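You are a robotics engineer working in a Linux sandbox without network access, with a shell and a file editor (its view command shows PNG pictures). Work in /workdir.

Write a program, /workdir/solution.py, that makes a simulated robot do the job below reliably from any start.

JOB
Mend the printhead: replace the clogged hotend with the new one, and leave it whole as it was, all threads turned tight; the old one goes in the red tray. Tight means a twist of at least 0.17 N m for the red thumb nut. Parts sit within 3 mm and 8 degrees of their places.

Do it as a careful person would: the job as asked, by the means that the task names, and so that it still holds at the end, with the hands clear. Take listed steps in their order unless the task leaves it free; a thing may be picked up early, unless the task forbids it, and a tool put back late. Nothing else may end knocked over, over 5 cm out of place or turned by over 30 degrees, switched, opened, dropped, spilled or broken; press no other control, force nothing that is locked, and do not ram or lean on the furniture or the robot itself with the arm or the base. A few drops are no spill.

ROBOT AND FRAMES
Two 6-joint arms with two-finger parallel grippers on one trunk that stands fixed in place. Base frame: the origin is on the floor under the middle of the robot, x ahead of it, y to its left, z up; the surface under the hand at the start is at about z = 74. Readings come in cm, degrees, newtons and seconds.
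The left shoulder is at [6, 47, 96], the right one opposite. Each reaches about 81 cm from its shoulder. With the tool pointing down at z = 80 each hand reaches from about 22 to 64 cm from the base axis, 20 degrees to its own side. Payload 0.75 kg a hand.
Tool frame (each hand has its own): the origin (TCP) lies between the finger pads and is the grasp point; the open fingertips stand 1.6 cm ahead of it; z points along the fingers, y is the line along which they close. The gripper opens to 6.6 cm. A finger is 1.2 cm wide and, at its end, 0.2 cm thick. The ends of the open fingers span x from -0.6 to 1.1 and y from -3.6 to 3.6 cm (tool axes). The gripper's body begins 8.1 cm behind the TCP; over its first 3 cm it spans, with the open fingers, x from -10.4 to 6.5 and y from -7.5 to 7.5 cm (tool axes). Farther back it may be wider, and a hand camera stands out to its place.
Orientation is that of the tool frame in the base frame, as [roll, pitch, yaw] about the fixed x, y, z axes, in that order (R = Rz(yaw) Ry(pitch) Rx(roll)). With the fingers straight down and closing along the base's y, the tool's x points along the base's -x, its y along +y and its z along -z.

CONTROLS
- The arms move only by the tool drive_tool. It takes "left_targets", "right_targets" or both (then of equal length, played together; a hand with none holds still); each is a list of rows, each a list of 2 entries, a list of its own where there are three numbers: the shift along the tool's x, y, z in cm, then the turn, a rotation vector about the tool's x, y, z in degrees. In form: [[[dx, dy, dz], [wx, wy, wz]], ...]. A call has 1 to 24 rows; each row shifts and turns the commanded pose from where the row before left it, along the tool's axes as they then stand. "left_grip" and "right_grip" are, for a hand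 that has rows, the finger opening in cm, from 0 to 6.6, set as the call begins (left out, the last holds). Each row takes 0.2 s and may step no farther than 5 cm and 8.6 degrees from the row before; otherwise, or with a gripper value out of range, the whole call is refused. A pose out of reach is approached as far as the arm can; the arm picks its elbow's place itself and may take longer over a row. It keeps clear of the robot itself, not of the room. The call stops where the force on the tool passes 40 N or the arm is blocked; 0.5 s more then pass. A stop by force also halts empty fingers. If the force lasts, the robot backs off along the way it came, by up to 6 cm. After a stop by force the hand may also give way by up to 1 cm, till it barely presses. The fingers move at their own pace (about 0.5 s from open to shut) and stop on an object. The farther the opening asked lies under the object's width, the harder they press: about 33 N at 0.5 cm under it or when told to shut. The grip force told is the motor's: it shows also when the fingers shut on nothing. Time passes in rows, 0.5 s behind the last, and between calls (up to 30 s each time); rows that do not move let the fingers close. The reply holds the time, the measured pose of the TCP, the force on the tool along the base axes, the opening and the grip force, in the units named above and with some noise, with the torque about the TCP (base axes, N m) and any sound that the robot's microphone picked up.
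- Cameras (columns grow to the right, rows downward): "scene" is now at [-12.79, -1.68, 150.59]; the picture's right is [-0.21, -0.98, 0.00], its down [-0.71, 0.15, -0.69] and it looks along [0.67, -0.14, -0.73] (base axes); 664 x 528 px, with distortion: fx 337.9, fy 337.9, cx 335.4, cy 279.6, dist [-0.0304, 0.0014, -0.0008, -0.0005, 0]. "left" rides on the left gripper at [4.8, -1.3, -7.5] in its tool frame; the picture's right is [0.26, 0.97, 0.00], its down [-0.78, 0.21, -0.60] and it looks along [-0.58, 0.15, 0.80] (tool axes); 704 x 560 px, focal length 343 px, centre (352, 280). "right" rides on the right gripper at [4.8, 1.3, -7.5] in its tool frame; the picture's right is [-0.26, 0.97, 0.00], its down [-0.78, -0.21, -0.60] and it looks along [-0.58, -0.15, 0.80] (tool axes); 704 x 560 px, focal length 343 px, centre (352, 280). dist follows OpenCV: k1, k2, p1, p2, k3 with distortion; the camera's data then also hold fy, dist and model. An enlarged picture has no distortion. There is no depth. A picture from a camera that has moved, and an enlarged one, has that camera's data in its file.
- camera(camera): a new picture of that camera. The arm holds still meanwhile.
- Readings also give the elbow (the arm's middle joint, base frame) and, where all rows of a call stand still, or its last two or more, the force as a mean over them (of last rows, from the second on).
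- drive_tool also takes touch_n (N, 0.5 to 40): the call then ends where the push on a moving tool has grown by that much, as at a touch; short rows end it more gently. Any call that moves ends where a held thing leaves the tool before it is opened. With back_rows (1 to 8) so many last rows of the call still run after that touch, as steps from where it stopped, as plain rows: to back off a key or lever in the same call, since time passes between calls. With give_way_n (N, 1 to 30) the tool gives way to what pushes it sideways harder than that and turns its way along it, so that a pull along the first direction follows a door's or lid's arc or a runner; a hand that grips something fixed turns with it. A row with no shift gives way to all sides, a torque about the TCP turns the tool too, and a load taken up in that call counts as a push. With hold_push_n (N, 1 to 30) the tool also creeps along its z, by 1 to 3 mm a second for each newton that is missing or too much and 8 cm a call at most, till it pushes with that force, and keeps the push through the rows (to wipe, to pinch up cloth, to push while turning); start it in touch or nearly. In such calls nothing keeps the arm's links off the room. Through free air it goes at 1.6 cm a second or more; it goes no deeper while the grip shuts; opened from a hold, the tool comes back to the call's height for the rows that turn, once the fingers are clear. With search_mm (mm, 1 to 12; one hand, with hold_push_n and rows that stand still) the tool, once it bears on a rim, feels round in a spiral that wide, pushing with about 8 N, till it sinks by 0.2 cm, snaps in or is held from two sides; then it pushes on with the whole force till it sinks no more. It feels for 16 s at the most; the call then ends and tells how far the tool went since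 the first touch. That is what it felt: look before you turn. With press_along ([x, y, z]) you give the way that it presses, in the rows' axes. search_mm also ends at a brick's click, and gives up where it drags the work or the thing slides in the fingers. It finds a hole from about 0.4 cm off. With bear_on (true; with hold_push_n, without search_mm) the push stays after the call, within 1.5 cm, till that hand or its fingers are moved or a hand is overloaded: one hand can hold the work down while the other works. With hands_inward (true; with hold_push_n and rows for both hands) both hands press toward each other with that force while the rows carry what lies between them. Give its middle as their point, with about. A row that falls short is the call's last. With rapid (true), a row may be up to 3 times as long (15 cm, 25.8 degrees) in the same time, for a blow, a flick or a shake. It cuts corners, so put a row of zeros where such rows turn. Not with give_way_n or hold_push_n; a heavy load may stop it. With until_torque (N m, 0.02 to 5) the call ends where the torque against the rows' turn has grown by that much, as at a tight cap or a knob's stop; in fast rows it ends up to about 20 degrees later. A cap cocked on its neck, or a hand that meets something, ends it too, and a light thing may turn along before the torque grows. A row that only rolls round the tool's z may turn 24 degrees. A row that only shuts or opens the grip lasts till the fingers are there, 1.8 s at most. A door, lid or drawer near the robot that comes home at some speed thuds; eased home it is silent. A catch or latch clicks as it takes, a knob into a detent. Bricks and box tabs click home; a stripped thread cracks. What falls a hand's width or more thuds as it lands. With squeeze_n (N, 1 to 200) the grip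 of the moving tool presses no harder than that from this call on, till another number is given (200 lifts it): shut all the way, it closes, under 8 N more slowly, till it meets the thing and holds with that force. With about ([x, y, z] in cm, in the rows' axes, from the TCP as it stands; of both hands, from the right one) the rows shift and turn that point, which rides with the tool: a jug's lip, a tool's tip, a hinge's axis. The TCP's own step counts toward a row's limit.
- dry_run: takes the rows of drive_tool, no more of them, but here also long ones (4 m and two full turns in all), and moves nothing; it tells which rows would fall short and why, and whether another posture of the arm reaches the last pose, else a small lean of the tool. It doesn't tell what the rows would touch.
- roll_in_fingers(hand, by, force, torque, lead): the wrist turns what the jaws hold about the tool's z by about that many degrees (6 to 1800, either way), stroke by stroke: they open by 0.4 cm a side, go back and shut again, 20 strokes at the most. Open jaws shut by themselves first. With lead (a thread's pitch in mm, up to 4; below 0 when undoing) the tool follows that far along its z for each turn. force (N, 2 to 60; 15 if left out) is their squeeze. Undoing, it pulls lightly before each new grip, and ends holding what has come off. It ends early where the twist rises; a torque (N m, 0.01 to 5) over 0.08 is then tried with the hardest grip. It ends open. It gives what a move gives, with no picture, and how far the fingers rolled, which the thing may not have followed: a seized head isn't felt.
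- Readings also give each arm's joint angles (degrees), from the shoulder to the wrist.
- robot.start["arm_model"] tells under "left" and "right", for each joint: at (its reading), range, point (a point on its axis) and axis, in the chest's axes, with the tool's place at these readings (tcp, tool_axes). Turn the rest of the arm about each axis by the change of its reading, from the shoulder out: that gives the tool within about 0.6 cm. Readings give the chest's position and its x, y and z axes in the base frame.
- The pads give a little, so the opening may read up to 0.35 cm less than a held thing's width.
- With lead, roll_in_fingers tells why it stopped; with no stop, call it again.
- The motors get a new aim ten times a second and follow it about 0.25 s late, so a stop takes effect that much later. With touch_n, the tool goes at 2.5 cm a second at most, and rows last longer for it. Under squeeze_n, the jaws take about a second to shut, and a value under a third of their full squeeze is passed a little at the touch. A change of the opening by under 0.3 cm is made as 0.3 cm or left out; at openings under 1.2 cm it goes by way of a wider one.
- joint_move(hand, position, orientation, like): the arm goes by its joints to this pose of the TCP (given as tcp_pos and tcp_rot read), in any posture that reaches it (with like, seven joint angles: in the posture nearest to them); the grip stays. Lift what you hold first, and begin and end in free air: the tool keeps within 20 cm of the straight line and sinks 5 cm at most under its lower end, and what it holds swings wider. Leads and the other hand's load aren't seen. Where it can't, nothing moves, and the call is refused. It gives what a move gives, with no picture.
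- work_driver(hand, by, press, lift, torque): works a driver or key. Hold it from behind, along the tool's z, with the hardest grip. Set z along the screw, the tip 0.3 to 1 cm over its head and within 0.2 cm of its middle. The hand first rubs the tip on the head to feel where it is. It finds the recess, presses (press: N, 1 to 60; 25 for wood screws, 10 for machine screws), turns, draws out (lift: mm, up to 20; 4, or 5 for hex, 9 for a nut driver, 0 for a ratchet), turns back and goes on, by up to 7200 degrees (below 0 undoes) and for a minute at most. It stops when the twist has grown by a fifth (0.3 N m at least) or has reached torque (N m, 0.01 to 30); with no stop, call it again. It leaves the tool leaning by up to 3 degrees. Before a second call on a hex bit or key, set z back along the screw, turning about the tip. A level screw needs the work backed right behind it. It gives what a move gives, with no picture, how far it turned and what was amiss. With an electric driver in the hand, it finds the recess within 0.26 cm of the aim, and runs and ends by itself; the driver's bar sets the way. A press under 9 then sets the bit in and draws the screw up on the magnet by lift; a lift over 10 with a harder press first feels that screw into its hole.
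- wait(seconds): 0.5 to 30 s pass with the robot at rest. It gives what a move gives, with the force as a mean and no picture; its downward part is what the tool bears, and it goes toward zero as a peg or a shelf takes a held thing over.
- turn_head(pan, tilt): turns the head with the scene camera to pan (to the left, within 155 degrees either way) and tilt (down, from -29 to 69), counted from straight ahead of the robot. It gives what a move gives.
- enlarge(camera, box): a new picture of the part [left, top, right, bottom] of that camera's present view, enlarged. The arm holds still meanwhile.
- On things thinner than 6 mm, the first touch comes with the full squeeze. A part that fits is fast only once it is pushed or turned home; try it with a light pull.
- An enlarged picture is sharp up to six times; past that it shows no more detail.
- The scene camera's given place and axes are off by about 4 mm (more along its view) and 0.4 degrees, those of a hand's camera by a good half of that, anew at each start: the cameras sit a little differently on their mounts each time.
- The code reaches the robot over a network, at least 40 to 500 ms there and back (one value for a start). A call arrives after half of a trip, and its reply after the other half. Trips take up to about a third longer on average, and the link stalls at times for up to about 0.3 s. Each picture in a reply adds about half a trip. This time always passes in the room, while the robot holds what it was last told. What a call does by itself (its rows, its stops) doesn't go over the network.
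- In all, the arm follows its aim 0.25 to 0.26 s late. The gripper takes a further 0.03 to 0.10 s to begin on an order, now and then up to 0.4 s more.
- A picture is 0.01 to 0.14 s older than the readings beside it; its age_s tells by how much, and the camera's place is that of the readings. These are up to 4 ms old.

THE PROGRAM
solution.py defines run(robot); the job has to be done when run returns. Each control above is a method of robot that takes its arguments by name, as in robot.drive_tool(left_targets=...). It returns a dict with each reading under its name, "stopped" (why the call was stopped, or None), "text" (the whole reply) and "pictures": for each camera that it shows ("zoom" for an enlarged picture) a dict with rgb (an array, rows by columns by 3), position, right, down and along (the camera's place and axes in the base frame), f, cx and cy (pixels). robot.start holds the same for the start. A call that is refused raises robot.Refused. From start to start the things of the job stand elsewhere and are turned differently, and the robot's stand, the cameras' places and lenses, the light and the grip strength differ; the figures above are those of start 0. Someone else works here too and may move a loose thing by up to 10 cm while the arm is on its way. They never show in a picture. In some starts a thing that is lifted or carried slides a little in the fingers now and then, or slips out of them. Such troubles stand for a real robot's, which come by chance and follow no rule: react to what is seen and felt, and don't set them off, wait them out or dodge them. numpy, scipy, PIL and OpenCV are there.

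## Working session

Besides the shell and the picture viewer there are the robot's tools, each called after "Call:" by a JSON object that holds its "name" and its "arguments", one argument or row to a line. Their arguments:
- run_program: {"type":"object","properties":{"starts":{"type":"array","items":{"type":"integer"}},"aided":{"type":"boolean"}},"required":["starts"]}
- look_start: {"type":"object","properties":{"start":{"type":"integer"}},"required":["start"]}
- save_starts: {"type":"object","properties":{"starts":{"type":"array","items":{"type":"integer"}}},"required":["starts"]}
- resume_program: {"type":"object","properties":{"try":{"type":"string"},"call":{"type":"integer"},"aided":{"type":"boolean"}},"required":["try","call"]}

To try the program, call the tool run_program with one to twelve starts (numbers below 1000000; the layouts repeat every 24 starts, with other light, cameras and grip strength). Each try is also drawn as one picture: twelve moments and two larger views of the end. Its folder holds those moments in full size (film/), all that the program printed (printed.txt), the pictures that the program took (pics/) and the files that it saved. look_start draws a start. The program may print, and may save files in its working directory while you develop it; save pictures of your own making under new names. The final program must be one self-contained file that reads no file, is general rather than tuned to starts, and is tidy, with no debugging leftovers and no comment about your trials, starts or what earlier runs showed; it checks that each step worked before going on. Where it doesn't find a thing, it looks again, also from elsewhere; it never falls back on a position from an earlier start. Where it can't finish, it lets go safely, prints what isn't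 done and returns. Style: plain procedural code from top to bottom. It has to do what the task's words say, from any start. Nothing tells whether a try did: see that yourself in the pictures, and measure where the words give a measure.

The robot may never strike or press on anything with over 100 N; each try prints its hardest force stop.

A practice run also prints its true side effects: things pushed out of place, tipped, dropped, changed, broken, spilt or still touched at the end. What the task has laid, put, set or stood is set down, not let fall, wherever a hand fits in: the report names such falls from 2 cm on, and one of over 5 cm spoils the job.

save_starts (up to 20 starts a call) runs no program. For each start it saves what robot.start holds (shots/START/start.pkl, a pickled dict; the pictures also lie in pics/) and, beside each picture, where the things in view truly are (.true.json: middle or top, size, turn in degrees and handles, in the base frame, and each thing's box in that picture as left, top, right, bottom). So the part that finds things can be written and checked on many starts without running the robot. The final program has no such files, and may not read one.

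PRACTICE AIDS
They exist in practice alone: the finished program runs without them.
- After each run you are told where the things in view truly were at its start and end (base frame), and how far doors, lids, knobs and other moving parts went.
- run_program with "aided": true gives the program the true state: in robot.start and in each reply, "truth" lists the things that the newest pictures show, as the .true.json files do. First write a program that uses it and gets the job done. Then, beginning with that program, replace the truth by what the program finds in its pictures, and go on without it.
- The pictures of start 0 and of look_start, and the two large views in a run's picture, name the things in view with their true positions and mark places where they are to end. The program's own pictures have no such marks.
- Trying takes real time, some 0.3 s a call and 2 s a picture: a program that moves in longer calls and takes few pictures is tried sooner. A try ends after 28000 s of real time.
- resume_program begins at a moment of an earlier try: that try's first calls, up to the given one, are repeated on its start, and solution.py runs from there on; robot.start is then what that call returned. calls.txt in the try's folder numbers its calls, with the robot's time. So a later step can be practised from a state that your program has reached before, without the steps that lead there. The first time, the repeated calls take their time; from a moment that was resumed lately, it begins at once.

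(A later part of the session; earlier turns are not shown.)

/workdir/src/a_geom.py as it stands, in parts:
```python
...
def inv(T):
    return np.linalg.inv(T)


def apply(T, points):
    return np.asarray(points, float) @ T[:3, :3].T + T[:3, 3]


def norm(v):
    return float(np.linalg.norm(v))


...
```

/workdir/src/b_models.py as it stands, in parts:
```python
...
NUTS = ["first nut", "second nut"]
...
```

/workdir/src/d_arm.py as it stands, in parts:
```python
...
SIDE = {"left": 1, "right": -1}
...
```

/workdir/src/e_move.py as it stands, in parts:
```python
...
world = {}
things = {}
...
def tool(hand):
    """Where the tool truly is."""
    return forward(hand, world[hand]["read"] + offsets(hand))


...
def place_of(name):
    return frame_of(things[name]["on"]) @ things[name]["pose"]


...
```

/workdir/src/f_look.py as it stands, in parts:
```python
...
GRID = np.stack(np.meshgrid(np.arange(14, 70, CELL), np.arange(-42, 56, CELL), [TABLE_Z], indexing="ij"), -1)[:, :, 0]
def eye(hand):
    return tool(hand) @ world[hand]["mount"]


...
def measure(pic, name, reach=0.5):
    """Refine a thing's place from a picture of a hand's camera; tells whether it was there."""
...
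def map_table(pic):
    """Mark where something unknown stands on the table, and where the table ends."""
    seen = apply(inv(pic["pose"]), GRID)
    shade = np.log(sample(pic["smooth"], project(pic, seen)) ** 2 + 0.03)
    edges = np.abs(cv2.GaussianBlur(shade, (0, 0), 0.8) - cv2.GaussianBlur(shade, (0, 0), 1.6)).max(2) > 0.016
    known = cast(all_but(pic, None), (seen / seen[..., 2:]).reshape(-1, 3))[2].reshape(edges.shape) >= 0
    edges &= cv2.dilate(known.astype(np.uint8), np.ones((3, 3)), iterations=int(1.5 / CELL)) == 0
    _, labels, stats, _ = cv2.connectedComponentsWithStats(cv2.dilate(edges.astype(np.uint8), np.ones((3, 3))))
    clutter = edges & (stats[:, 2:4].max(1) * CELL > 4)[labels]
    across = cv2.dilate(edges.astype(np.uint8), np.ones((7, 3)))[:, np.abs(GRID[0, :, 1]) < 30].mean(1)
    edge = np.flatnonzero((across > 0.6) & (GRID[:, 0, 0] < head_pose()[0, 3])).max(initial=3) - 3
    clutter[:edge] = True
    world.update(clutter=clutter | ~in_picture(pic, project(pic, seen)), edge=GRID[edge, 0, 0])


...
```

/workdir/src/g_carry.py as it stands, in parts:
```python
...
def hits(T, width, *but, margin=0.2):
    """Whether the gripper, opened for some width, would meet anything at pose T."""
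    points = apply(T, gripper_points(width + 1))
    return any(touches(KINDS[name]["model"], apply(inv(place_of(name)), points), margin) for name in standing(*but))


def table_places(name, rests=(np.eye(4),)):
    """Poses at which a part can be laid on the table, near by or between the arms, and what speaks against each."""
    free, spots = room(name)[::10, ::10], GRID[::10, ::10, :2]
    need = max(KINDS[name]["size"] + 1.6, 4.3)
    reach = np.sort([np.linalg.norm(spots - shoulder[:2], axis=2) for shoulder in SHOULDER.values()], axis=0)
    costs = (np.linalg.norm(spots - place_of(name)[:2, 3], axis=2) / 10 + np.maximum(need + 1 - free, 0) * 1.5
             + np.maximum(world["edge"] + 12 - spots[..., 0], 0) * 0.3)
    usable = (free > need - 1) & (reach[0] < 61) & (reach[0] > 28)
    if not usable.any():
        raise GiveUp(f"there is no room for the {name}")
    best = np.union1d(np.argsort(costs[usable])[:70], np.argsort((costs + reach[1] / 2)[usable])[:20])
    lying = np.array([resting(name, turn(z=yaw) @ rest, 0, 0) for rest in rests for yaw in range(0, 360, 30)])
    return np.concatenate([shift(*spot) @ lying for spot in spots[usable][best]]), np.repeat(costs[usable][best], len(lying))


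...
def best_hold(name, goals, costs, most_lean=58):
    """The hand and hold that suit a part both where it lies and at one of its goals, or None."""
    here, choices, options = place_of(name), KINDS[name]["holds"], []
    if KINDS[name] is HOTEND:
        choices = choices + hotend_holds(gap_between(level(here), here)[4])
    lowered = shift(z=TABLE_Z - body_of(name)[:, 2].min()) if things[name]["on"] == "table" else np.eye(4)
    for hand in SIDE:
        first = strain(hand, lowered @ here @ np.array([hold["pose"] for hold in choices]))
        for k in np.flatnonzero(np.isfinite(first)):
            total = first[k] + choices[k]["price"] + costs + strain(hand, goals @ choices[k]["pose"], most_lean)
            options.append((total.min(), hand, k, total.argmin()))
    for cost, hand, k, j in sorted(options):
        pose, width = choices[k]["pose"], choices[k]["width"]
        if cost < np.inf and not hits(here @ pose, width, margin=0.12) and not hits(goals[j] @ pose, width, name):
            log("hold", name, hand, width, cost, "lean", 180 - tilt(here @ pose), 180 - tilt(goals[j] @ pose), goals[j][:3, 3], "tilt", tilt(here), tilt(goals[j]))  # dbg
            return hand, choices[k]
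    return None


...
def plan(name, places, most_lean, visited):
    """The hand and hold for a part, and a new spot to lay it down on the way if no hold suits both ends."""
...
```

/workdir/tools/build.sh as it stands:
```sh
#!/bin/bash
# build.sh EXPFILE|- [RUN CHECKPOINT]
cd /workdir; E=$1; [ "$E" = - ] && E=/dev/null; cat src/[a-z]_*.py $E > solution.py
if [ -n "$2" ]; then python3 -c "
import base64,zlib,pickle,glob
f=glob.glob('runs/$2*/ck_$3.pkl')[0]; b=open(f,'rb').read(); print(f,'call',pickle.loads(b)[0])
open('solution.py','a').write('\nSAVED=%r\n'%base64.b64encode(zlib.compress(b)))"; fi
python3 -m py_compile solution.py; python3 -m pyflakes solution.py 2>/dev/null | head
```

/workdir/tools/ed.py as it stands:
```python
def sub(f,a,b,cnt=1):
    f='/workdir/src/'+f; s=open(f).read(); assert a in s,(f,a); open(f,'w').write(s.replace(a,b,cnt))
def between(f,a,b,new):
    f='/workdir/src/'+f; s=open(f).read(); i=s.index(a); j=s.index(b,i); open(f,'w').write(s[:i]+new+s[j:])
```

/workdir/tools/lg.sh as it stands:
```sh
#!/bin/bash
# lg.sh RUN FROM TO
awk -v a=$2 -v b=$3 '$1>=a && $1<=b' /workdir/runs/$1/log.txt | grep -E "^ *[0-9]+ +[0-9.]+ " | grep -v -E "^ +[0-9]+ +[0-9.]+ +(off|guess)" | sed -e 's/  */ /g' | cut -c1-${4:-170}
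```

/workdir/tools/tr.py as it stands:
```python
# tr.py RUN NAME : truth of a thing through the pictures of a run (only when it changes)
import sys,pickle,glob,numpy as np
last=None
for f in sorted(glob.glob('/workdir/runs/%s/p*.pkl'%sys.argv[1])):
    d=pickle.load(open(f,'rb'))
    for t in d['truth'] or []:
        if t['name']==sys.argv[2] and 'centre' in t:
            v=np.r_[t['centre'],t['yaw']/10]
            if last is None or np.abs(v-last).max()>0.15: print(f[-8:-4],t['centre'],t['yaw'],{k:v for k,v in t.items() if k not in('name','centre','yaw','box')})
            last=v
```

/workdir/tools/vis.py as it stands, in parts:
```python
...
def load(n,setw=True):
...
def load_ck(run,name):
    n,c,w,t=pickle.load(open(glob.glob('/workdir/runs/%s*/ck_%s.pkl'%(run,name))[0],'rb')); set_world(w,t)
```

```bash
cd /workdir && cat > /tmp/d3.py <<'EOF'
exec(open('/workdir/tools/vis.py').read())
def log(*a): pass
def debug_measure(*a): pass
for r in ['023_start28','023_start21','023_start26','023_start29','021_start22','021_start10']:
    for f in sorted(glob.glob('/workdir/runs/%s/p*.pkl'%r))[:90]:
        d=pickle.load(open(f,'rb'))
        held=[n for n in NUTS if d['things'][n]['on'] in SIDE]
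        if not held: continue
        d,pic=load(f); n=held[0]; h=things[n]['on']
        before=things[n]['pose'][:3,3].copy()
        pts=apply(inv(eye(h)),place_of(n)[:3,3])
        ok=measure(pic,n)
        tr=[np.array(t['centre']) for t in d['truth'] if t['name']=='red thumb nut' and 'centre' in t]
        e=min((place_of(n)[:3,3]-t for t in tr),key=norm) if tr else None
        print(r[4:],f[-8:-4],h[0],'gap %.2f'%world[h]['gap'],'before',before,'after',things[n]['pose'][:3,3],'err tool',None if e is None else e@tool(h)[:3,:3],'f %.0f'%pic['f'])
EOF
python3 /tmp/d3.py
```

```text
start28 p021 l gap 2.24 before [ 0.1  -0.06  1.63] after [0.1  0.   1.78] err tool [-0.31  0.27  0.13] f 512
start28 p022 l gap 2.24 before [ 0.1  -0.06  1.63] after [0.07 0.02 1.8 ] err tool [0.09 0.46 0.26] f 1208
start28 p032 r gap 2.18 before [ 0.01 -0.02  1.89] after [0.02 0.01 1.76] err tool [-0.03 -0.28 -0.1 ] f 563
start28 p033 r gap 2.18 before [ 0.01 -0.02  1.89] after [-0.11 -0.03  2.01] err tool [-0.35  0.17  0.21] f 1255
start28 p065 l gap 2.21 before [-0.14  0.    1.49] after [-0.3   0.03  1.83] err tool [0.17 0.15 0.28] f 1263
start28 p066 l gap 2.21 before [-0.3   0.03  1.84] after [-0.25  0.02  1.78] err tool [-0.18  0.06  0.24] f 580
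start28 p067 l gap 2.21 before [-0.25  0.02  1.78] after [-0.32  0.03  1.87] err tool [0.14 0.28 0.31] f 1297
start28 p071 l gap 2.21 before [-0.1   0.05  1.55] after [-0.12  0.04  1.84] err tool [0.22 0.19 0.33] f 1270
start28 p072 l gap 2.21 before [-0.12  0.03  1.83] after [-0.03 -0.    1.71] err tool [-0.2   0.03  0.1 ] f 585
start28 p073 l gap 2.21 before [-0.02 -0.    1.7 ] after [-0.05  0.01  1.75] err tool [-0.32  0.09  0.14] f 584
start28 p074 l gap 2.21 before [-0.05  0.01  1.75] after [-0.05  0.01  1.74] err tool [-0.23  0.09  0.18] f 585
start28 p084 r gap 2.21 before [-0.02 -0.07  1.87] after [-0.11 -0.    2.04] err tool [-0.08  0.31  0.18] f 1270
start28 p085 r gap 2.21 before [-0.11 -0.    2.04] after [-0.11 -0.    2.03] err tool [-0.13  0.27  0.2 ] f 1289
start28 p089 r gap 2.21 before [ 0.01 -0.08  1.65] after [-0.09 -0.    1.8 ] err tool [-0.08  0.3   0.16] f 1244
start28 p090 r gap 2.21 before [-0.09  0.    1.79] after [-0.12 -0.01  1.87] err tool [-0.29  0.35  0.36] f 1257
start21 p021 l gap 2.22 before [ 0.08 -0.06  1.79] after [0.01 0.   1.82] err tool [0.1  0.47 0.21] f 538
start21 p022 l gap 2.22 before [ 0.08 -0.06  1.79] after [-0.03  0.02  1.79] err tool [0.44 0.02 0.19] f 1277
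start21 p032 l gap 2.26 before [-0.06 -0.01  1.95] after [-0.02 -0.04  1.97] err tool [-0.02  0.57  0.06] f 538
start21 p033 l gap 2.26 before [-0.06 -0.01  1.95] after [-0.14  0.02  2.06] err tool [0.48 0.27 0.18] f 1208
start21 p070 l gap 2.26 before [-0.1  -0.08  1.88] after [-0.26  0.04  2.22] err tool [-0.02 -0.5   0.25] f 1280
start21 p071 l gap 2.26 before [-0.26  0.04  2.22] after [-0.27  0.03  2.27] err tool [-0.11  0.51  0.31] f 600
start21 p072 l gap 2.22 before [-0.27  0.03  2.27] after [-0.29  0.05  2.17] err tool [ 0.45 -0.15  0.23] f 1255
start21 p076 l gap 2.26 before [-0.01 -0.01  1.88] after [-0.11  0.03  2.11] err tool [ 0.04 -0.47  0.22] f 1272
start21 p077 l gap 2.22 before [-0.11  0.03  2.12] after [-0.05 -0.    2.08] err tool [-0.05  0.49  0.2 ] f 602
start21 p078 l gap 2.22 before [-0.05 -0.    2.08] after [ 0.03 -0.01  1.99] err tool [0.04 0.46 0.05] f 604
start21 p088 l gap 2.22 before [0.05 0.02 1.8 ] after [-0.1   0.03  2.03] err tool [ 0.13 -0.53  0.07] f 1185
start21 p089 l gap 2.22 before [-0.11  0.03  2.04] after [-0.05 -0.01  1.96] err tool [0.08 0.49 0.09] f 646
start21 p090 l gap 2.22 before [-0.06 -0.    1.98] after [-0.05 -0.    1.99] err tool [0.02 0.54 0.08] f 628
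start26 p021 l gap 2.20 before [ 0.06 -0.03  1.74] after [ 0.1  -0.01  1.79] err tool [-0.49  0.06  0.1 ] f 563
start26 p022 l gap 2.18 before [ 0.06 -0.03  1.74] after [0.05 0.01 2.09] err tool [0.19 0.68 0.13] f 1183
start26 p032 l gap 2.24 before [0.12 0.03 1.89] after [ 0.15 -0.    1.87] err tool [-0.51  0.25  0.18] f 555
start26 p033 l gap 2.24 before [0.12 0.03 1.89] after [0.07 0.03 1.95] err tool [0.18 0.57 0.25] f 1200
start26 p064 l gap 2.20 before [-0.1   0.11  1.66] after [-0.17  0.03  2.06] err tool [0.54 0.14 0.12] f 1284
start26 p065 l gap 2.20 before [-0.17  0.02  2.05] after [-0.17  0.02  2.1 ] err tool [-0.54  0.1   0.17] f 623
start26 p066 l gap 2.20 before [-0.17  0.02  2.09] after [-0.19  0.01  2.12] err tool [-0.56  0.23  0.21] f 625
start26 p067 l gap 2.20 before [-0.19  0.01  2.12] after [-0.19  0.02  2.11] err tool [-0.55  0.14  0.19] f 625
start26 p077 l gap 2.26 before [ 0.07 -0.07  1.74] after [0.03 0.01 1.95] err tool [ 0.29 -0.19  0.18] f 1185
start26 p078 l gap 2.20 before [0.03 0.01 1.95] after [ 0.11 -0.    1.91] err tool [-0.19  0.31  0.16] f 670
start26 p079 l gap 2.20 before [ 0.12 -0.    1.91] after [ 0.12 -0.01  1.86] err tool [-0.29  0.25  0.07] f 619
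start26 p080 l gap 2.20 before [ 0.12 -0.    1.86] after [0.1  0.01 1.9 ] err tool [-0.28  0.27  0.06] f 613
start29 p021 l gap 2.21 before [-0.01  0.07  1.81] after [ 0.07 -0.02  1.6 ] err tool [ 0.84 -0.07 -0.01] f 578
start29 p022 l gap 2.21 before [-0.01  0.07  1.81] after [0.01 0.02 1.62] err tool [ 0.25 -0.93  0.01] f 1244
start29 p032 l gap 2.18 before [-0.    0.    1.82] after [ 0.04 -0.02  1.76] err tool [ 0.73 -0.12  0.02] f 555
start29 p033 l gap 2.18 before [-0.    0.    1.82] after [-0.12  0.02  2.24] err tool [-0.06 -0.93  0.09] f 1208
start29 p080 l gap 2.23 before [ 0.53 -0.14  1.58] after [0.4  0.07 1.86] err tool [0.16 0.75 0.87] f 1032
start29 p081 l gap 2.23 before [0.4  0.07 1.85] after [0.52 0.03 1.44] err tool [-0.23  0.84  0.2 ] f 1499
start29 p085 l gap 2.20 before [0.06 0.04 1.75] after [0.02 0.01 1.98] err tool [-0.83 -0.07  0.06] f 1223
start29 p086 l gap 2.20 before [0.03 0.01 1.98] after [ 0.05 -0.    1.92] err tool [ 0.81 -0.18  0.03] f 622
start29 p087 l gap 2.20 before [ 0.04 -0.    1.92] after [ 0.04 -0.01  1.94] err tool [ 0.74 -0.15  0.08] f 620
start22 p021 r gap 2.18 before [ 0.07 -0.05  1.89] after [0.05 0.01 1.85] err tool [-0.   -0.32  0.07] f 599
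start22 p022 r gap 2.18 before [ 0.07 -0.05  1.89] after [-0.04 -0.02  2.  ] err tool [-0.23  0.18  0.12] f 1270
start22 p032 r gap 2.18 before [-0.01 -0.09  2.14] after [-0.03  0.02  1.94] err tool [ 0.12 -0.36  0.05] f 620
start22 p033 r gap 2.18 before [-0.01 -0.09  2.14] after [-0.05  0.01  2.01] err tool [-0.2   0.17  0.03] f 1255
start22 p064 r gap 2.21 before [-0.09 -0.01  1.86] after [-0.03  0.01  1.97] err tool [-0.05  0.24  0.06] f 1251
start22 p065 r gap 2.21 before [-0.02  0.01  1.97] after [0.06 0.03 1.84] err tool [ 0.16 -0.21 -0.01] f 664
start22 p066 r gap 2.21 before [0.06 0.03 1.85] after [0.06 0.03 1.84] err tool [ 0.15 -0.2  -0.03] f 637
start22 p076 r gap 2.21 before [-0.13  0.08  1.63] after [-0.14  0.01  1.72] err tool [-0.03  0.19  0.04] f 1223
start22 p077 r gap 2.21 before [-0.14  0.01  1.72] after [-0.04  0.04  1.61] err tool [ 0.14 -0.16 -0.06] f 651
start22 p078 r gap 2.21 before [-0.04  0.04  1.6 ] after [-0.04  0.03  1.62] err tool [ 0.08 -0.19 -0.06] f 625
start10 p021 l gap 2.24 before [-0.09 -0.11  1.88] after [-0.08  0.01  1.88] err tool [ 0.54 -0.07  0.09] f 546
start10 p022 l gap 2.24 before [-0.09 -0.11  1.88] after [-0.08  0.01  1.84] err tool [-0.08 -0.51 -0.04] f 1183
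start10 p032 l gap 2.24 before [ 0.04 -0.04  1.91] after [0.01 0.   1.92] err tool [0.28 0.01 0.04] f 550
start10 p033 l gap 2.24 before [ 0.04 -0.04  1.91] after [0.03 0.01 1.9 ] err tool [ 0.18 -0.22  0.04] f 1238
start10 p069 l gap 2.27 before [ 0.03 -0.    1.72] after [-0.07  0.02  1.94] err tool [-0.35 -0.07  0.09] f 1244
start10 p070 l gap 2.27 before [-0.07  0.02  1.94] after [-0.02  0.    1.85] err tool [ 0.4  -0.12 -0.1 ] f 630
start10 p071 l gap 2.27 before [-0.01  0.    1.85] after [-0.02  0.01  1.86] err tool [ 0.41 -0.06  0.12] f 630
start10 p072 l gap 2.27 before [-0.02  0.01  1.86] after [-0.02 -0.    1.87] err tool [ 0.34 -0.02  0.06] f 630
start10 p082 l gap 2.20 before [-0.04 -0.06  1.78] after [-0.13  0.02  1.99] err tool [-0.31 -0.17  0.09] f 1247
start10 p083 l gap 2.20 before [-0.12  0.01  1.99] after [-0.06 -0.01  1.88] err tool [ 0.47 -0.02  0.02] f 639
start10 p084 l gap 2.20 before [-0.05 -0.01  1.85] after [-0.08 -0.    1.92] err tool [0.49 0.01 0.01] f 624
```

```bash
cd /workdir && tools/lg.sh 023_start29 222 271 175 | grep -v "^ *[0-9]* [0-9.]* \[p" | grep -v "measure printhead" | sed -e 's/spin.*F /F/' -e 's/Tz.*//' ; python3 tools/tr.py 023_start29 "new hotend" | cut -c1-90
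```

```text
 222 355.5 measure new hotend table 0.91 innov [ 0. -0. 0.03 0.3 -0.02 0.07] [55.46 25.96 75.78]
 223 356.6 l 1 {'left_grip': 3.1} pos [55.19 26.08 79.98] F[-7.3, 3.2, 2.4] 
 224 356.6 measure new hotend table 0.97 innov [-0.02 -0.03 -0.01 1.24 0.98 -0.04] [55.5 25.98 75.77]
 225 357.6 l 1 pos [55.29 26.08 79.19] F[1.4, -0.2, 3.4] 
 226 359.2 l 5 pos [55.6 26.09 77.21] F[-5.8, 2.3, 6.0] 
 227 360.1 l 1 pos [55.61 26.1 77.18] F[-4.0, 1.4, 5.0] 
 228 360.9 l 1 pos [55.5 26.11 77.16] F[5.5, -1.7, 6.6] 
 229 361.7 l 1 pos [55.5 26.11 77.17] F[0.0, 1.4, 8.9] 
 230 362.7 l 1 {'squeeze_n': 200, 'left_grip': 0.0} pos [55.44 26.12 76.99] F[-1.1, 2.0, 7.0] 
 231 363.9 l 3 pos [55.01 26.02 77.44] F[1.8, -0.6, -6.2] 
 232 365.5 l 5 pos [55.1 26.11 79.66] F[3.0, -1.2, -5.2] 
 233 365.5 measure new hotend left 0.89 innov [ 0.01 0.01 0.01 0.56 0.94 -0.42] [55.19 25.95 78.46]
 234 367.1 l 4 pos [55.04 26.17 83.67] F[1.3, -0.6, -4.5] 
 235 371.7 l 19 pos [43.83 10.88 83.96] F[-2.8, 2.6, 0.0] 
 236 371.7 measure new hotend left 0.91 innov [ 0.01 -0.01 -0. -0.56 2.07 0.16] ('home', [0.16, 0.03, 5.32, -0.8, 2.47, -0.03])
 236 371.7 == checkpoint over new hotend cpu 18 
 237 373.6 l 5 pos [43.86 11.31 80.13] F[0.6, -0.9, 2.2] 
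 238 374.4 l 1 pos [43.78 11.13 80.14] F[-6.1, 5.2, 1.2] 
 239 374.4 measure new hotend left 0.79 innov [ 0. -0. -0. -0.57 -0.73 -0.18] ('home', [0.01, -0.08, 1.54, -0.64, -0.92, -0.12])
 240 376.7 l 3 pos [43.93 11.18 79.66] F[1.3, -0.9, 2.6] 
 241 377.9 l 3 pos [43.86 11.09 79.39] F[-1.5, 1.1, 6.2] 
 242 379.1 l 3 pos [43.85 11.11 79.29] F[-1.5, 1.9, 7.6] 
 243 380.4 l 3 pos [43.84 11.05 79.15] F[-2.6, 1.2, 8.6] 
 244 381.6 l 3 pos [43.87 10.98 78.95] F[-13.2, 10.4, 8.1] 
 245 382.8 l 3 pos [43.89 10.97 78.95] F[-14.6, 10.3, 11.0] 
 246 384.0 l 3 pos [43.89 10.98 78.95] F[-1.6, -1.0, 14.3] 
 247 385.2 l 3 pos [43.89 10.99 78.96] F[-2.2, 0.9, 13.8] 
 248 386.7 l 4 pos [43.89 11. 78.95] F[1.9, -1.3, 12.2] 
 249 386.7 measure new hotend left 0.85 innov [-0.03 0.03 0.01 8.47 1.28 2.31] ('home', [0.09, 0.12, 0.4, 8.91, 0.6, 2.45])
 250 389.0 l 5 pos [44.12 11.05 80.99] F[-0.4, -0.6, -5.0] 
 251 390.2 l 3 pos [44.19 11.13 80.17] F[-8.2, 4.8, 1.0] 
 252 391.0 l 1 pos [44.05 10.97 80.23] F[-3.3, 3.0, 0.8] 
 253 391.9 l 1 pos [44. 10.98 80.2 ] F[-7.9, 5.9, 0.7] 
 254 391.9 measure new hotend left 0.84 innov [0.01 0. 0. 1. 0.21 0.09] ('home', [0.09, 0.09, 1.63, 1.16, 0.11, 0.03])
 255 393.3 l 1 pos [43.97 10.99 80.14] F[-8.1, 5.6, 0.5] 
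 256 394.1 l 1 pos [43.85 11.21 80.17] F[9.6, -7.5, -3.9] 
 257 395.0 l 1 pos [44.13 11.02 80.21] F[-7.1, 5.3, 1.2] 
 258 395.8 l 1 pos [44.1 10.92 80.17] F[9.8, -6.8, -3.8] 
 259 396.6 l 1 pos [44.07 11.1 80.23] F[9.4, -8.4, -4.0] 
 260 396.6 measure new hotend left 0.84 innov [-0. 0. -0. 0.04 0.72 -0.08] ('home', [-0.06, 0.12, 1.67, 0.32, 0.4, 0.03])
 261 398.0 l 1 pos [43.93 11.07 80.2 ] F[5.0, -4.5, -3.6] 
 262 398.0 measure new hotend left 0.80 innov [ 0. -0. -0. 0.05 -0.17 0.02] ('home', [0.05, -0.03, 1.65, 0.12, -0.23, 0.04])
 263 400.0 l 3 pos [44.12 11.05 79.82] F[-5.6, 5.1, 1.6] 
 264 401.2 l 3 pos [43.93 11.22 79.39] F[2.8, -3.1, 2.2] 
 265 402.5 l 3 pos [43.94 11.13 78.88] F[0.3, -0.2, 2.3] 
 266 403.8 l 3 pos [43.94 11.15 78.56] F[-2.7, 4.0, 5.5] 
 267 405.1 l 3 pos [43.96 11.1 78.56] F[-13.0, 11.3, 7.8] 
 268 405.1 measure new hotend left 0.70 innov [-0. 0.01 0. 0.45 0.37 -0.01] ('home', [0.03, 0.03, -0.01, 0.36, 0.35, 0.89])
 269 406.5 l 1 {'left_grip': 3.1} pos [43.87 10.91 78.51] F[-7.0, 6.4, 7.0] 
 270 408.2 l 5 pos [44.58 11.45 81.87] F[1.3, -1.5, -4.9] 
 271 408.2 measure new hotend printhead 0.71 innov [-0.01 -0.03 0.01 1.61 -1.43 0.48] ('home', [0.03, 0.0, 0.0, 1.99, -1.07, 1.36])
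 271 408.2 == checkpoint step8 cpu 22 fit the new hotend
 271 408.2 hold cover left 3.47 0.11 lean 0.17 0.00 [43.73 10.86 78.4 ] tilt 0.17 0.00
p001 [54.7, 26.6, 75.7] 146.0 {'size': [2.2, 6.1, 2.2], 'tilt': 15, 'foot_top_z': [74.3, 7
p055 [54.5, 26.5, 78.4] 146.0 {'size': [2.2, 6.1, 2.2], 'tilt': 15, 'foot_top_z': [77.0, 7
p056 [43.4, 11.2, 82.7] -107.0 {'size': [2.2, 6.1, 2.2], 'tilt': 3, 'foot_top_z': [81.5, 8
p057 [43.4, 11.4, 78.9] -107.0 {'size': [2.2, 6.1, 2.2], 'tilt': 0, 'foot_top_z': [77.8, 8
p058 [43.5, 11.3, 77.8] -104.0 {'size': [2.2, 6.1, 2.2], 'tilt': 11, 'foot_top_z': [76.2, 
p059 [43.4, 11.3, 79.1] -107.0 {'size': [2.2, 6.1, 2.2], 'tilt': 2, 'foot_top_z': [77.9, 8
p061 [43.3, 11.4, 79.1] -107.0 {'size': [2.2, 6.1, 2.2], 'tilt': 1, 'foot_top_z': [78.0, 8
p062 [43.4, 11.4, 77.4] -106.0 {'size': [2.2, 6.1, 2.2], 'tilt': 1, 'foot_top_z': [76.3, 7
p100 [43.3, 11.3, 77.4] -108.0 {'size': [2.2, 6.1, 2.2], 'tilt': 0, 'foot_top_z': [76.3, 7
p109 [48.7, 8.9, 77.4] -115.0 {'size': [2.2, 6.1, 2.2], 'tilt': 0, 'foot_top_z': [76.3, 78
```

```bash
cd /workdir && cat > /tmp/e2.py <<'EOF'
exec(open('/workdir/tools/ed.py').read())
sub('g_carry.py','''            options.append((total.min(), hand, k, total.argmin()))
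    for cost, hand, k, j in sorted(options):
        pose, width = choices[k]["pose"], choices[k]["width"]
        if cost < np.inf and not hits(here @ pose, width, margin=0.12) and not hits(goals[j] @ pose, width, name):''','''            options += [(total[j], hand, k, j) for j in np.argsort(total)[:8] if total[j] < np.inf]
    for cost, hand, k, j in sorted(options):
        pose, width = choices[k]["pose"], choices[k]["width"]
        if not hits(here @ pose, width, margin=0.12) and not hits(goals[j] @ pose, width, name, margin=0.12):''')
sub('g_carry.py','''    costs = (np.linalg.norm(spots - place_of(name)[:2, 3], axis=2) / 10 + np.maximum(need + 1 - free, 0) * 1.5
             + np.maximum(world["edge"] + 12 - spots[..., 0], 0) * 0.3)
''','''    to_rim = np.minimum(spots - [world["edge"], GRID[0, 0, 1]], GRID[-1, -1, :2] - spots).min(2)
    costs = (np.linalg.norm(spots - place_of(name)[:2, 3], axis=2) / 10 + np.maximum(need + 1 - free, 0) * 1.5
             + np.maximum(12 - to_rim, 0) * 0.3)
''')
sub('f_look.py','''    clutter[:edge] = True
''','''    clutter[:edge] = clutter[-1] = clutter[:, 0] = clutter[:, -1] = True
''')
EOF
python3 /tmp/e2.py && tools/build.sh - && cat > /tmp/d4.py <<'EOF'
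exec(open('/workdir/tools/vis.py').read())
load_ck('023_start28','step10'); print(plan('second nut',home_places,3,[])[0])
for r in sorted(glob.glob('/workdir/runs/02[0-3]_*/ck_step5.pkl')):
    load_ck(r.split('/')[-2],'step5'); c=world['clutter']; c[-1]=c[:,0]=c[:,-1]=True
    print(r.split('/')[-2],[place_of(n)[:2,3] for n in NUTS],end=' '); plan('cover',table_places,58,[])
EOF
python3 /tmp/d4.py
```

```text
hold second nut right 2.25 0.04 lean 0.00 0.00 [42.27 -3.67 80.55] tilt 0.00 0.00
right
020_start0 [array([36.52,  2.88]), array([53.88, 18.12])] hold cover left 3.47 2.72 lean 0.00 0.00 [44.   35.5  76.55] tilt 0.00 0.00
020_start8 [array([43.78,  5.68]), array([46.41, -9.3 ])] hold cover left 3.47 2.85 lean 0.00 0.00 [51.5  13.   76.55] tilt 0.00 0.00
021_start10 [array([39.02, 22.9 ]), array([54.14, 15.27])] hold cover left 3.47 3.12 lean 8.00 8.00 [36.5  -4.5  76.55] tilt 0.00 0.00
021_start21 [array([56.7 , 20.12]), array([36.51,  0.52])] hold cover left 3.47 2.33 lean 0.00 0.00 [31.5  10.5  76.55] tilt 0.00 0.00
021_start22 [array([ 54.03, -17.09]), array([ 59.03, -27.04])] hold cover right 3.47 5.27 lean 8.00 8.00 [54.   -9.5  76.55] tilt 0.00 0.00
021_start3 [array([46.4 , 15.43]), array([31.61, -4.42])] hold cover left 3.47 3.16 lean 8.00 8.00 [54.   13.   76.55] tilt 0.00 0.00
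023_start21 [array([56.38, 20.52]), array([36.48,  0.37])] hold cover left 3.47 2.31 lean 0.00 0.00 [31.5  10.5  76.55] tilt 0.00 0.00
023_start26 [array([56.45, 20.54]), array([38.92,  0.39])] hold cover left 3.47 2.55 lean 0.00 0.00 [56.5  33.   76.55] tilt 0.00 0.00
023_start28 [array([46.48,  5.38]), array([49.01, -9.71])] hold cover right 3.47 4.69 lean 0.00 0.00 [ 34.   -14.5   76.55] tilt 0.00 0.00
023_start29 [array([46.71, 27.93]), array([51.58, 32.7 ])] hold cover left 3.47 3.06 lean 0.00 0.00 [49.   40.5  76.55] tilt 0.00 0.00
```

Call:
{"name": "run_program", "arguments": {
  "starts": [30,31,33,35,36],
  "aided": true
}}

```text
start 30: the program ran to its end; ended at 725 s after 539 calls; force stops 0; side effects: none; picture: runs/024_start30/film.png
truly, at the start (base frame, cm): printhead middle [44.9, 5.0, 77.1], turned -109.0 degrees; new hotend middle [47.6, 26.6, 75.7], turned -51.0 degrees; fan cover middle [44.8, 5.0, 78.1], turned -109.0 degrees; red thumb nut middle [47.3, 7.4, 80.6], turned -109.0 degrees; red thumb nut middle [45.2, 1.6, 80.6], turned -109.0 degrees; clogged hotend middle [44.0, 5.3, 77.4], turned -109.0 degrees; red tray top [48.4, -17.4, 74.4], turned -108.0 degrees; red tray middle [48.4, -17.4, 75.2], turned -108.0 degrees; printhead leaflet middle [70.6, 3.8, 87.3], turned -93.0 degrees; spares board middle [42.5, 34.7, 75.1], turned -103.0 degrees
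truly, at the end (base frame, cm): printhead middle [44.1, 5.1, 77.1], turned -108.0 degrees; new hotend middle [43.1, 5.4, 77.4], turned -108.0 degrees; fan cover middle [44.0, 5.1, 78.1], turned -108.0 degrees; red thumb nut middle [46.3, 7.6, 80.6], turned 148.0 degrees; red thumb nut middle [44.4, 1.7, 80.6], turned 75.0 degrees; clogged hotend middle [48.8, -17.4, 75.5], turned 177.0 degrees; red tray top [48.5, -17.4, 74.4], turned -108.0 degrees; spares board middle [42.5, 34.7, 75.1], turned -103.0 degrees; red tray middle [48.5, -17.4, 75.2], turned -108.0 degrees; orange t-shirt middle [61.1, -52.2, 77.6], its own corners (two of the hem, then the upper outer ends) [[61.5, -60.1, 74.5], [60.7, -52.9, 74.5], [70.9, -47.3, 74.5], [53.4, -57.7, 74.5]], the middle of its top edge [63.3, -43.8, 74.9], 21% lying open; laundry bin middle [62.0, -52.5, 78.2], turned 0.0 degrees
Trying again: the first nut has shifted in the fingers.
Trying again: the first nut has shifted in the fingers.
The printhead is mended.

start 31: the program ran to its end; ended at 768 s after 480 calls; force stops 0; side effects: none; picture: runs/024_start31/film.png
truly, at the start (base frame, cm): printhead middle [42.2, 11.0, 77.1], turned -68.0 degrees; new hotend middle [43.7, 41.9, 75.7], turned -30.0 degrees; fan cover middle [42.1, 10.9, 78.1], turned -68.0 degrees; red thumb nut middle [42.4, 14.4, 80.6], turned -68.0 degrees; red thumb nut middle [44.7, 8.6, 80.6], turned -68.0 degrees; clogged hotend middle [41.3, 10.6, 77.4], turned -68.0 degrees; red tray top [39.6, -8.5, 74.4], turned -83.0 degrees; spares board middle [47.5, 42.4, 75.1], turned -103.0 degrees; red tray middle [39.6, -8.5, 75.2], turned -83.0 degrees
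truly, at the end (base frame, cm): printhead middle [41.8, 11.2, 77.1], turned -64.0 degrees; new hotend middle [41.0, 10.8, 77.4], turned -63.0 degrees; fan cover middle [41.8, 11.1, 78.1], turned -64.0 degrees; red thumb nut middle [41.7, 14.6, 80.6], turned 155.0 degrees; red thumb nut middle [44.5, 9.0, 80.6], turned 126.0 degrees; clogged hotend middle [39.4, -6.0, 75.5], turned 127.0 degrees; red tray top [39.6, -8.5, 74.4], turned -83.0 degrees; spares board middle [47.5, 42.4, 75.1], turned -103.0 degrees; orange t-shirt middle [61.1, -47.2, 77.6], its own corners (two of the hem, then the upper outer ends) [[61.5, -55.1, 74.5], [60.7, -47.9, 74.5], [70.9, -42.3, 74.5], [53.4, -52.7, 74.5]], the middle of its top edge [63.3, -38.8, 74.9], 21% lying open; laundry bin middle [62.0, -47.5, 78.2], turned 0.0 degrees
Trying again: the old hotend cannot be put in place as it is held.
Trying again: the first nut is not where it was.
The printhead is mended.

start 33: the program ran to its end; ended at 714 s after 486 calls; force stops 0; side effects: none; picture: runs/024_start33/film.png
truly, at the start (base frame, cm): printhead middle [46.4, 8.7, 77.1], turned -121.0 degrees; new hotend middle [53.1, 25.7, 75.7], turned -132.0 degrees; fan cover middle [46.3, 8.7, 78.1], turned -121.0 degrees; red thumb nut middle [49.2, 10.6, 80.6], turned -121.0 degrees; red thumb nut middle [46.0, 5.3, 80.6], turned -121.0 degrees; clogged hotend middle [45.6, 9.1, 77.4], turned -121.0 degrees; red tray top [52.3, -9.0, 74.4], turned -91.0 degrees; spares board middle [45.2, 38.6, 75.1], turned -79.0 degrees; red tray middle [52.3, -9.0, 75.2], turned -91.0 degrees
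truly, at the end (base frame, cm): printhead middle [46.0, 8.7, 77.1], turned -123.0 degrees; new hotend middle [45.2, 9.2, 77.4], turned -123.0 degrees; fan cover middle [46.0, 8.8, 78.1], turned -123.0 degrees; red thumb nut middle [48.9, 10.5, 80.6], turned 36.0 degrees; red thumb nut middle [45.5, 5.3, 80.6], turned 66.0 degrees; clogged hotend middle [51.7, -8.6, 75.5], turned -1.0 degrees; red tray top [52.3, -9.0, 74.4], turned -91.0 degrees; spares board middle [45.3, 38.6, 75.1], turned -79.0 degrees
The printhead is mended.

start 35: the program ran to its end; ended at 606 s after 425 calls; force stops 0; side effects: none; picture: runs/024_start35/film.png
truly, at the start (base frame, cm): printhead middle [40.2, 8.8, 77.1], turned -79.0 degrees; new hotend middle [45.9, 23.8, 75.7], turned -120.0 degrees; fan cover middle [40.1, 8.8, 78.1], turned -79.0 degrees; red thumb nut middle [41.0, 12.2, 80.6], turned -79.0 degrees; red thumb nut middle [42.2, 6.1, 80.6], turned -79.0 degrees; clogged hotend middle [39.3, 8.6, 77.4], turned -79.0 degrees; red tray top [42.8, -11.9, 74.4], turned -115.0 degrees; red tray middle [42.8, -11.9, 75.2], turned -115.0 degrees; spares board middle [48.5, 35.9, 75.1], turned -103.0 degrees; printhead leaflet middle [75.4, 16.6, 87.3], turned -92.0 degrees
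truly, at the end (base frame, cm): printhead middle [39.5, 9.3, 77.1], turned -76.0 degrees; new hotend middle [38.6, 9.1, 77.4], turned -76.0 degrees; fan cover middle [39.4, 9.3, 78.1], turned -76.0 degrees; red thumb nut middle [40.1, 12.7, 80.6], turned 123.0 degrees; red thumb nut middle [41.6, 6.7, 80.6], turned 112.0 degrees; clogged hotend middle [42.9, -11.9, 75.5], turned -114.0 degrees; red tray top [42.9, -12.0, 74.4], turned -114.0 degrees; spares board middle [48.6, 35.8, 75.1], turned -103.0 degrees; orange t-shirt middle [61.1, -47.2, 77.6], its own corners (two of the hem, then the upper outer ends) [[61.5, -55.1, 74.5], [60.7, -47.9, 74.5], [70.9, -42.3, 74.5], [53.4, -52.7, 74.5]], the middle of its top edge [63.3, -38.8, 74.9], 21% lying open; red tray middle [42.9, -12.0, 75.2], turned -114.0 degrees; laundry bin middle [62.0, -47.5, 78.2], turned 0.0 degrees
The printhead is mended.

start 36: the program ran to its end; ended at 786 s after 564 calls; force stops 0; side effects: none; picture: runs/024_start36/film.png
truly, at the start (base frame, cm): printhead middle [45.2, 11.2, 77.1], turned -131.0 degrees; new hotend middle [53.3, 34.1, 75.7], turned -148.0 degrees; fan cover middle [45.1, 11.3, 78.1], turned -131.0 degrees; red thumb nut middle [48.3, 12.6, 80.6], turned -131.0 degrees; red thumb nut middle [44.2, 7.9, 80.6], turned -131.0 degrees; clogged hotend middle [44.5, 11.8, 77.4], turned -131.0 degrees; red tray top [55.9, -7.8, 74.4], turned -108.0 degrees; spares board middle [45.4, 38.6, 75.1], turned -84.0 degrees; red tray middle [55.9, -7.8, 75.2], turned -108.0 degrees
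truly, at the end (base frame, cm): printhead middle [44.7, 11.6, 77.1], turned -130.0 degrees; new hotend middle [44.0, 12.2, 77.4], turned -130.0 degrees; fan cover middle [44.6, 11.7, 78.1], turned -130.0 degrees; red thumb nut middle [47.7, 13.1, 80.6], turned 153.0 degrees; red thumb nut middle [43.7, 8.3, 80.6], turned 53.0 degrees; clogged hotend middle [54.1, -9.9, 75.5], turned -63.0 degrees; red tray top [55.9, -7.8, 74.4], turned -108.0 degrees; spares board middle [45.6, 38.5, 75.1], turned -84.0 degrees
Trying again: the first nut has shifted in the fingers.
Trying again: the first nut has shifted in the fingers.
The printhead is mended.
```

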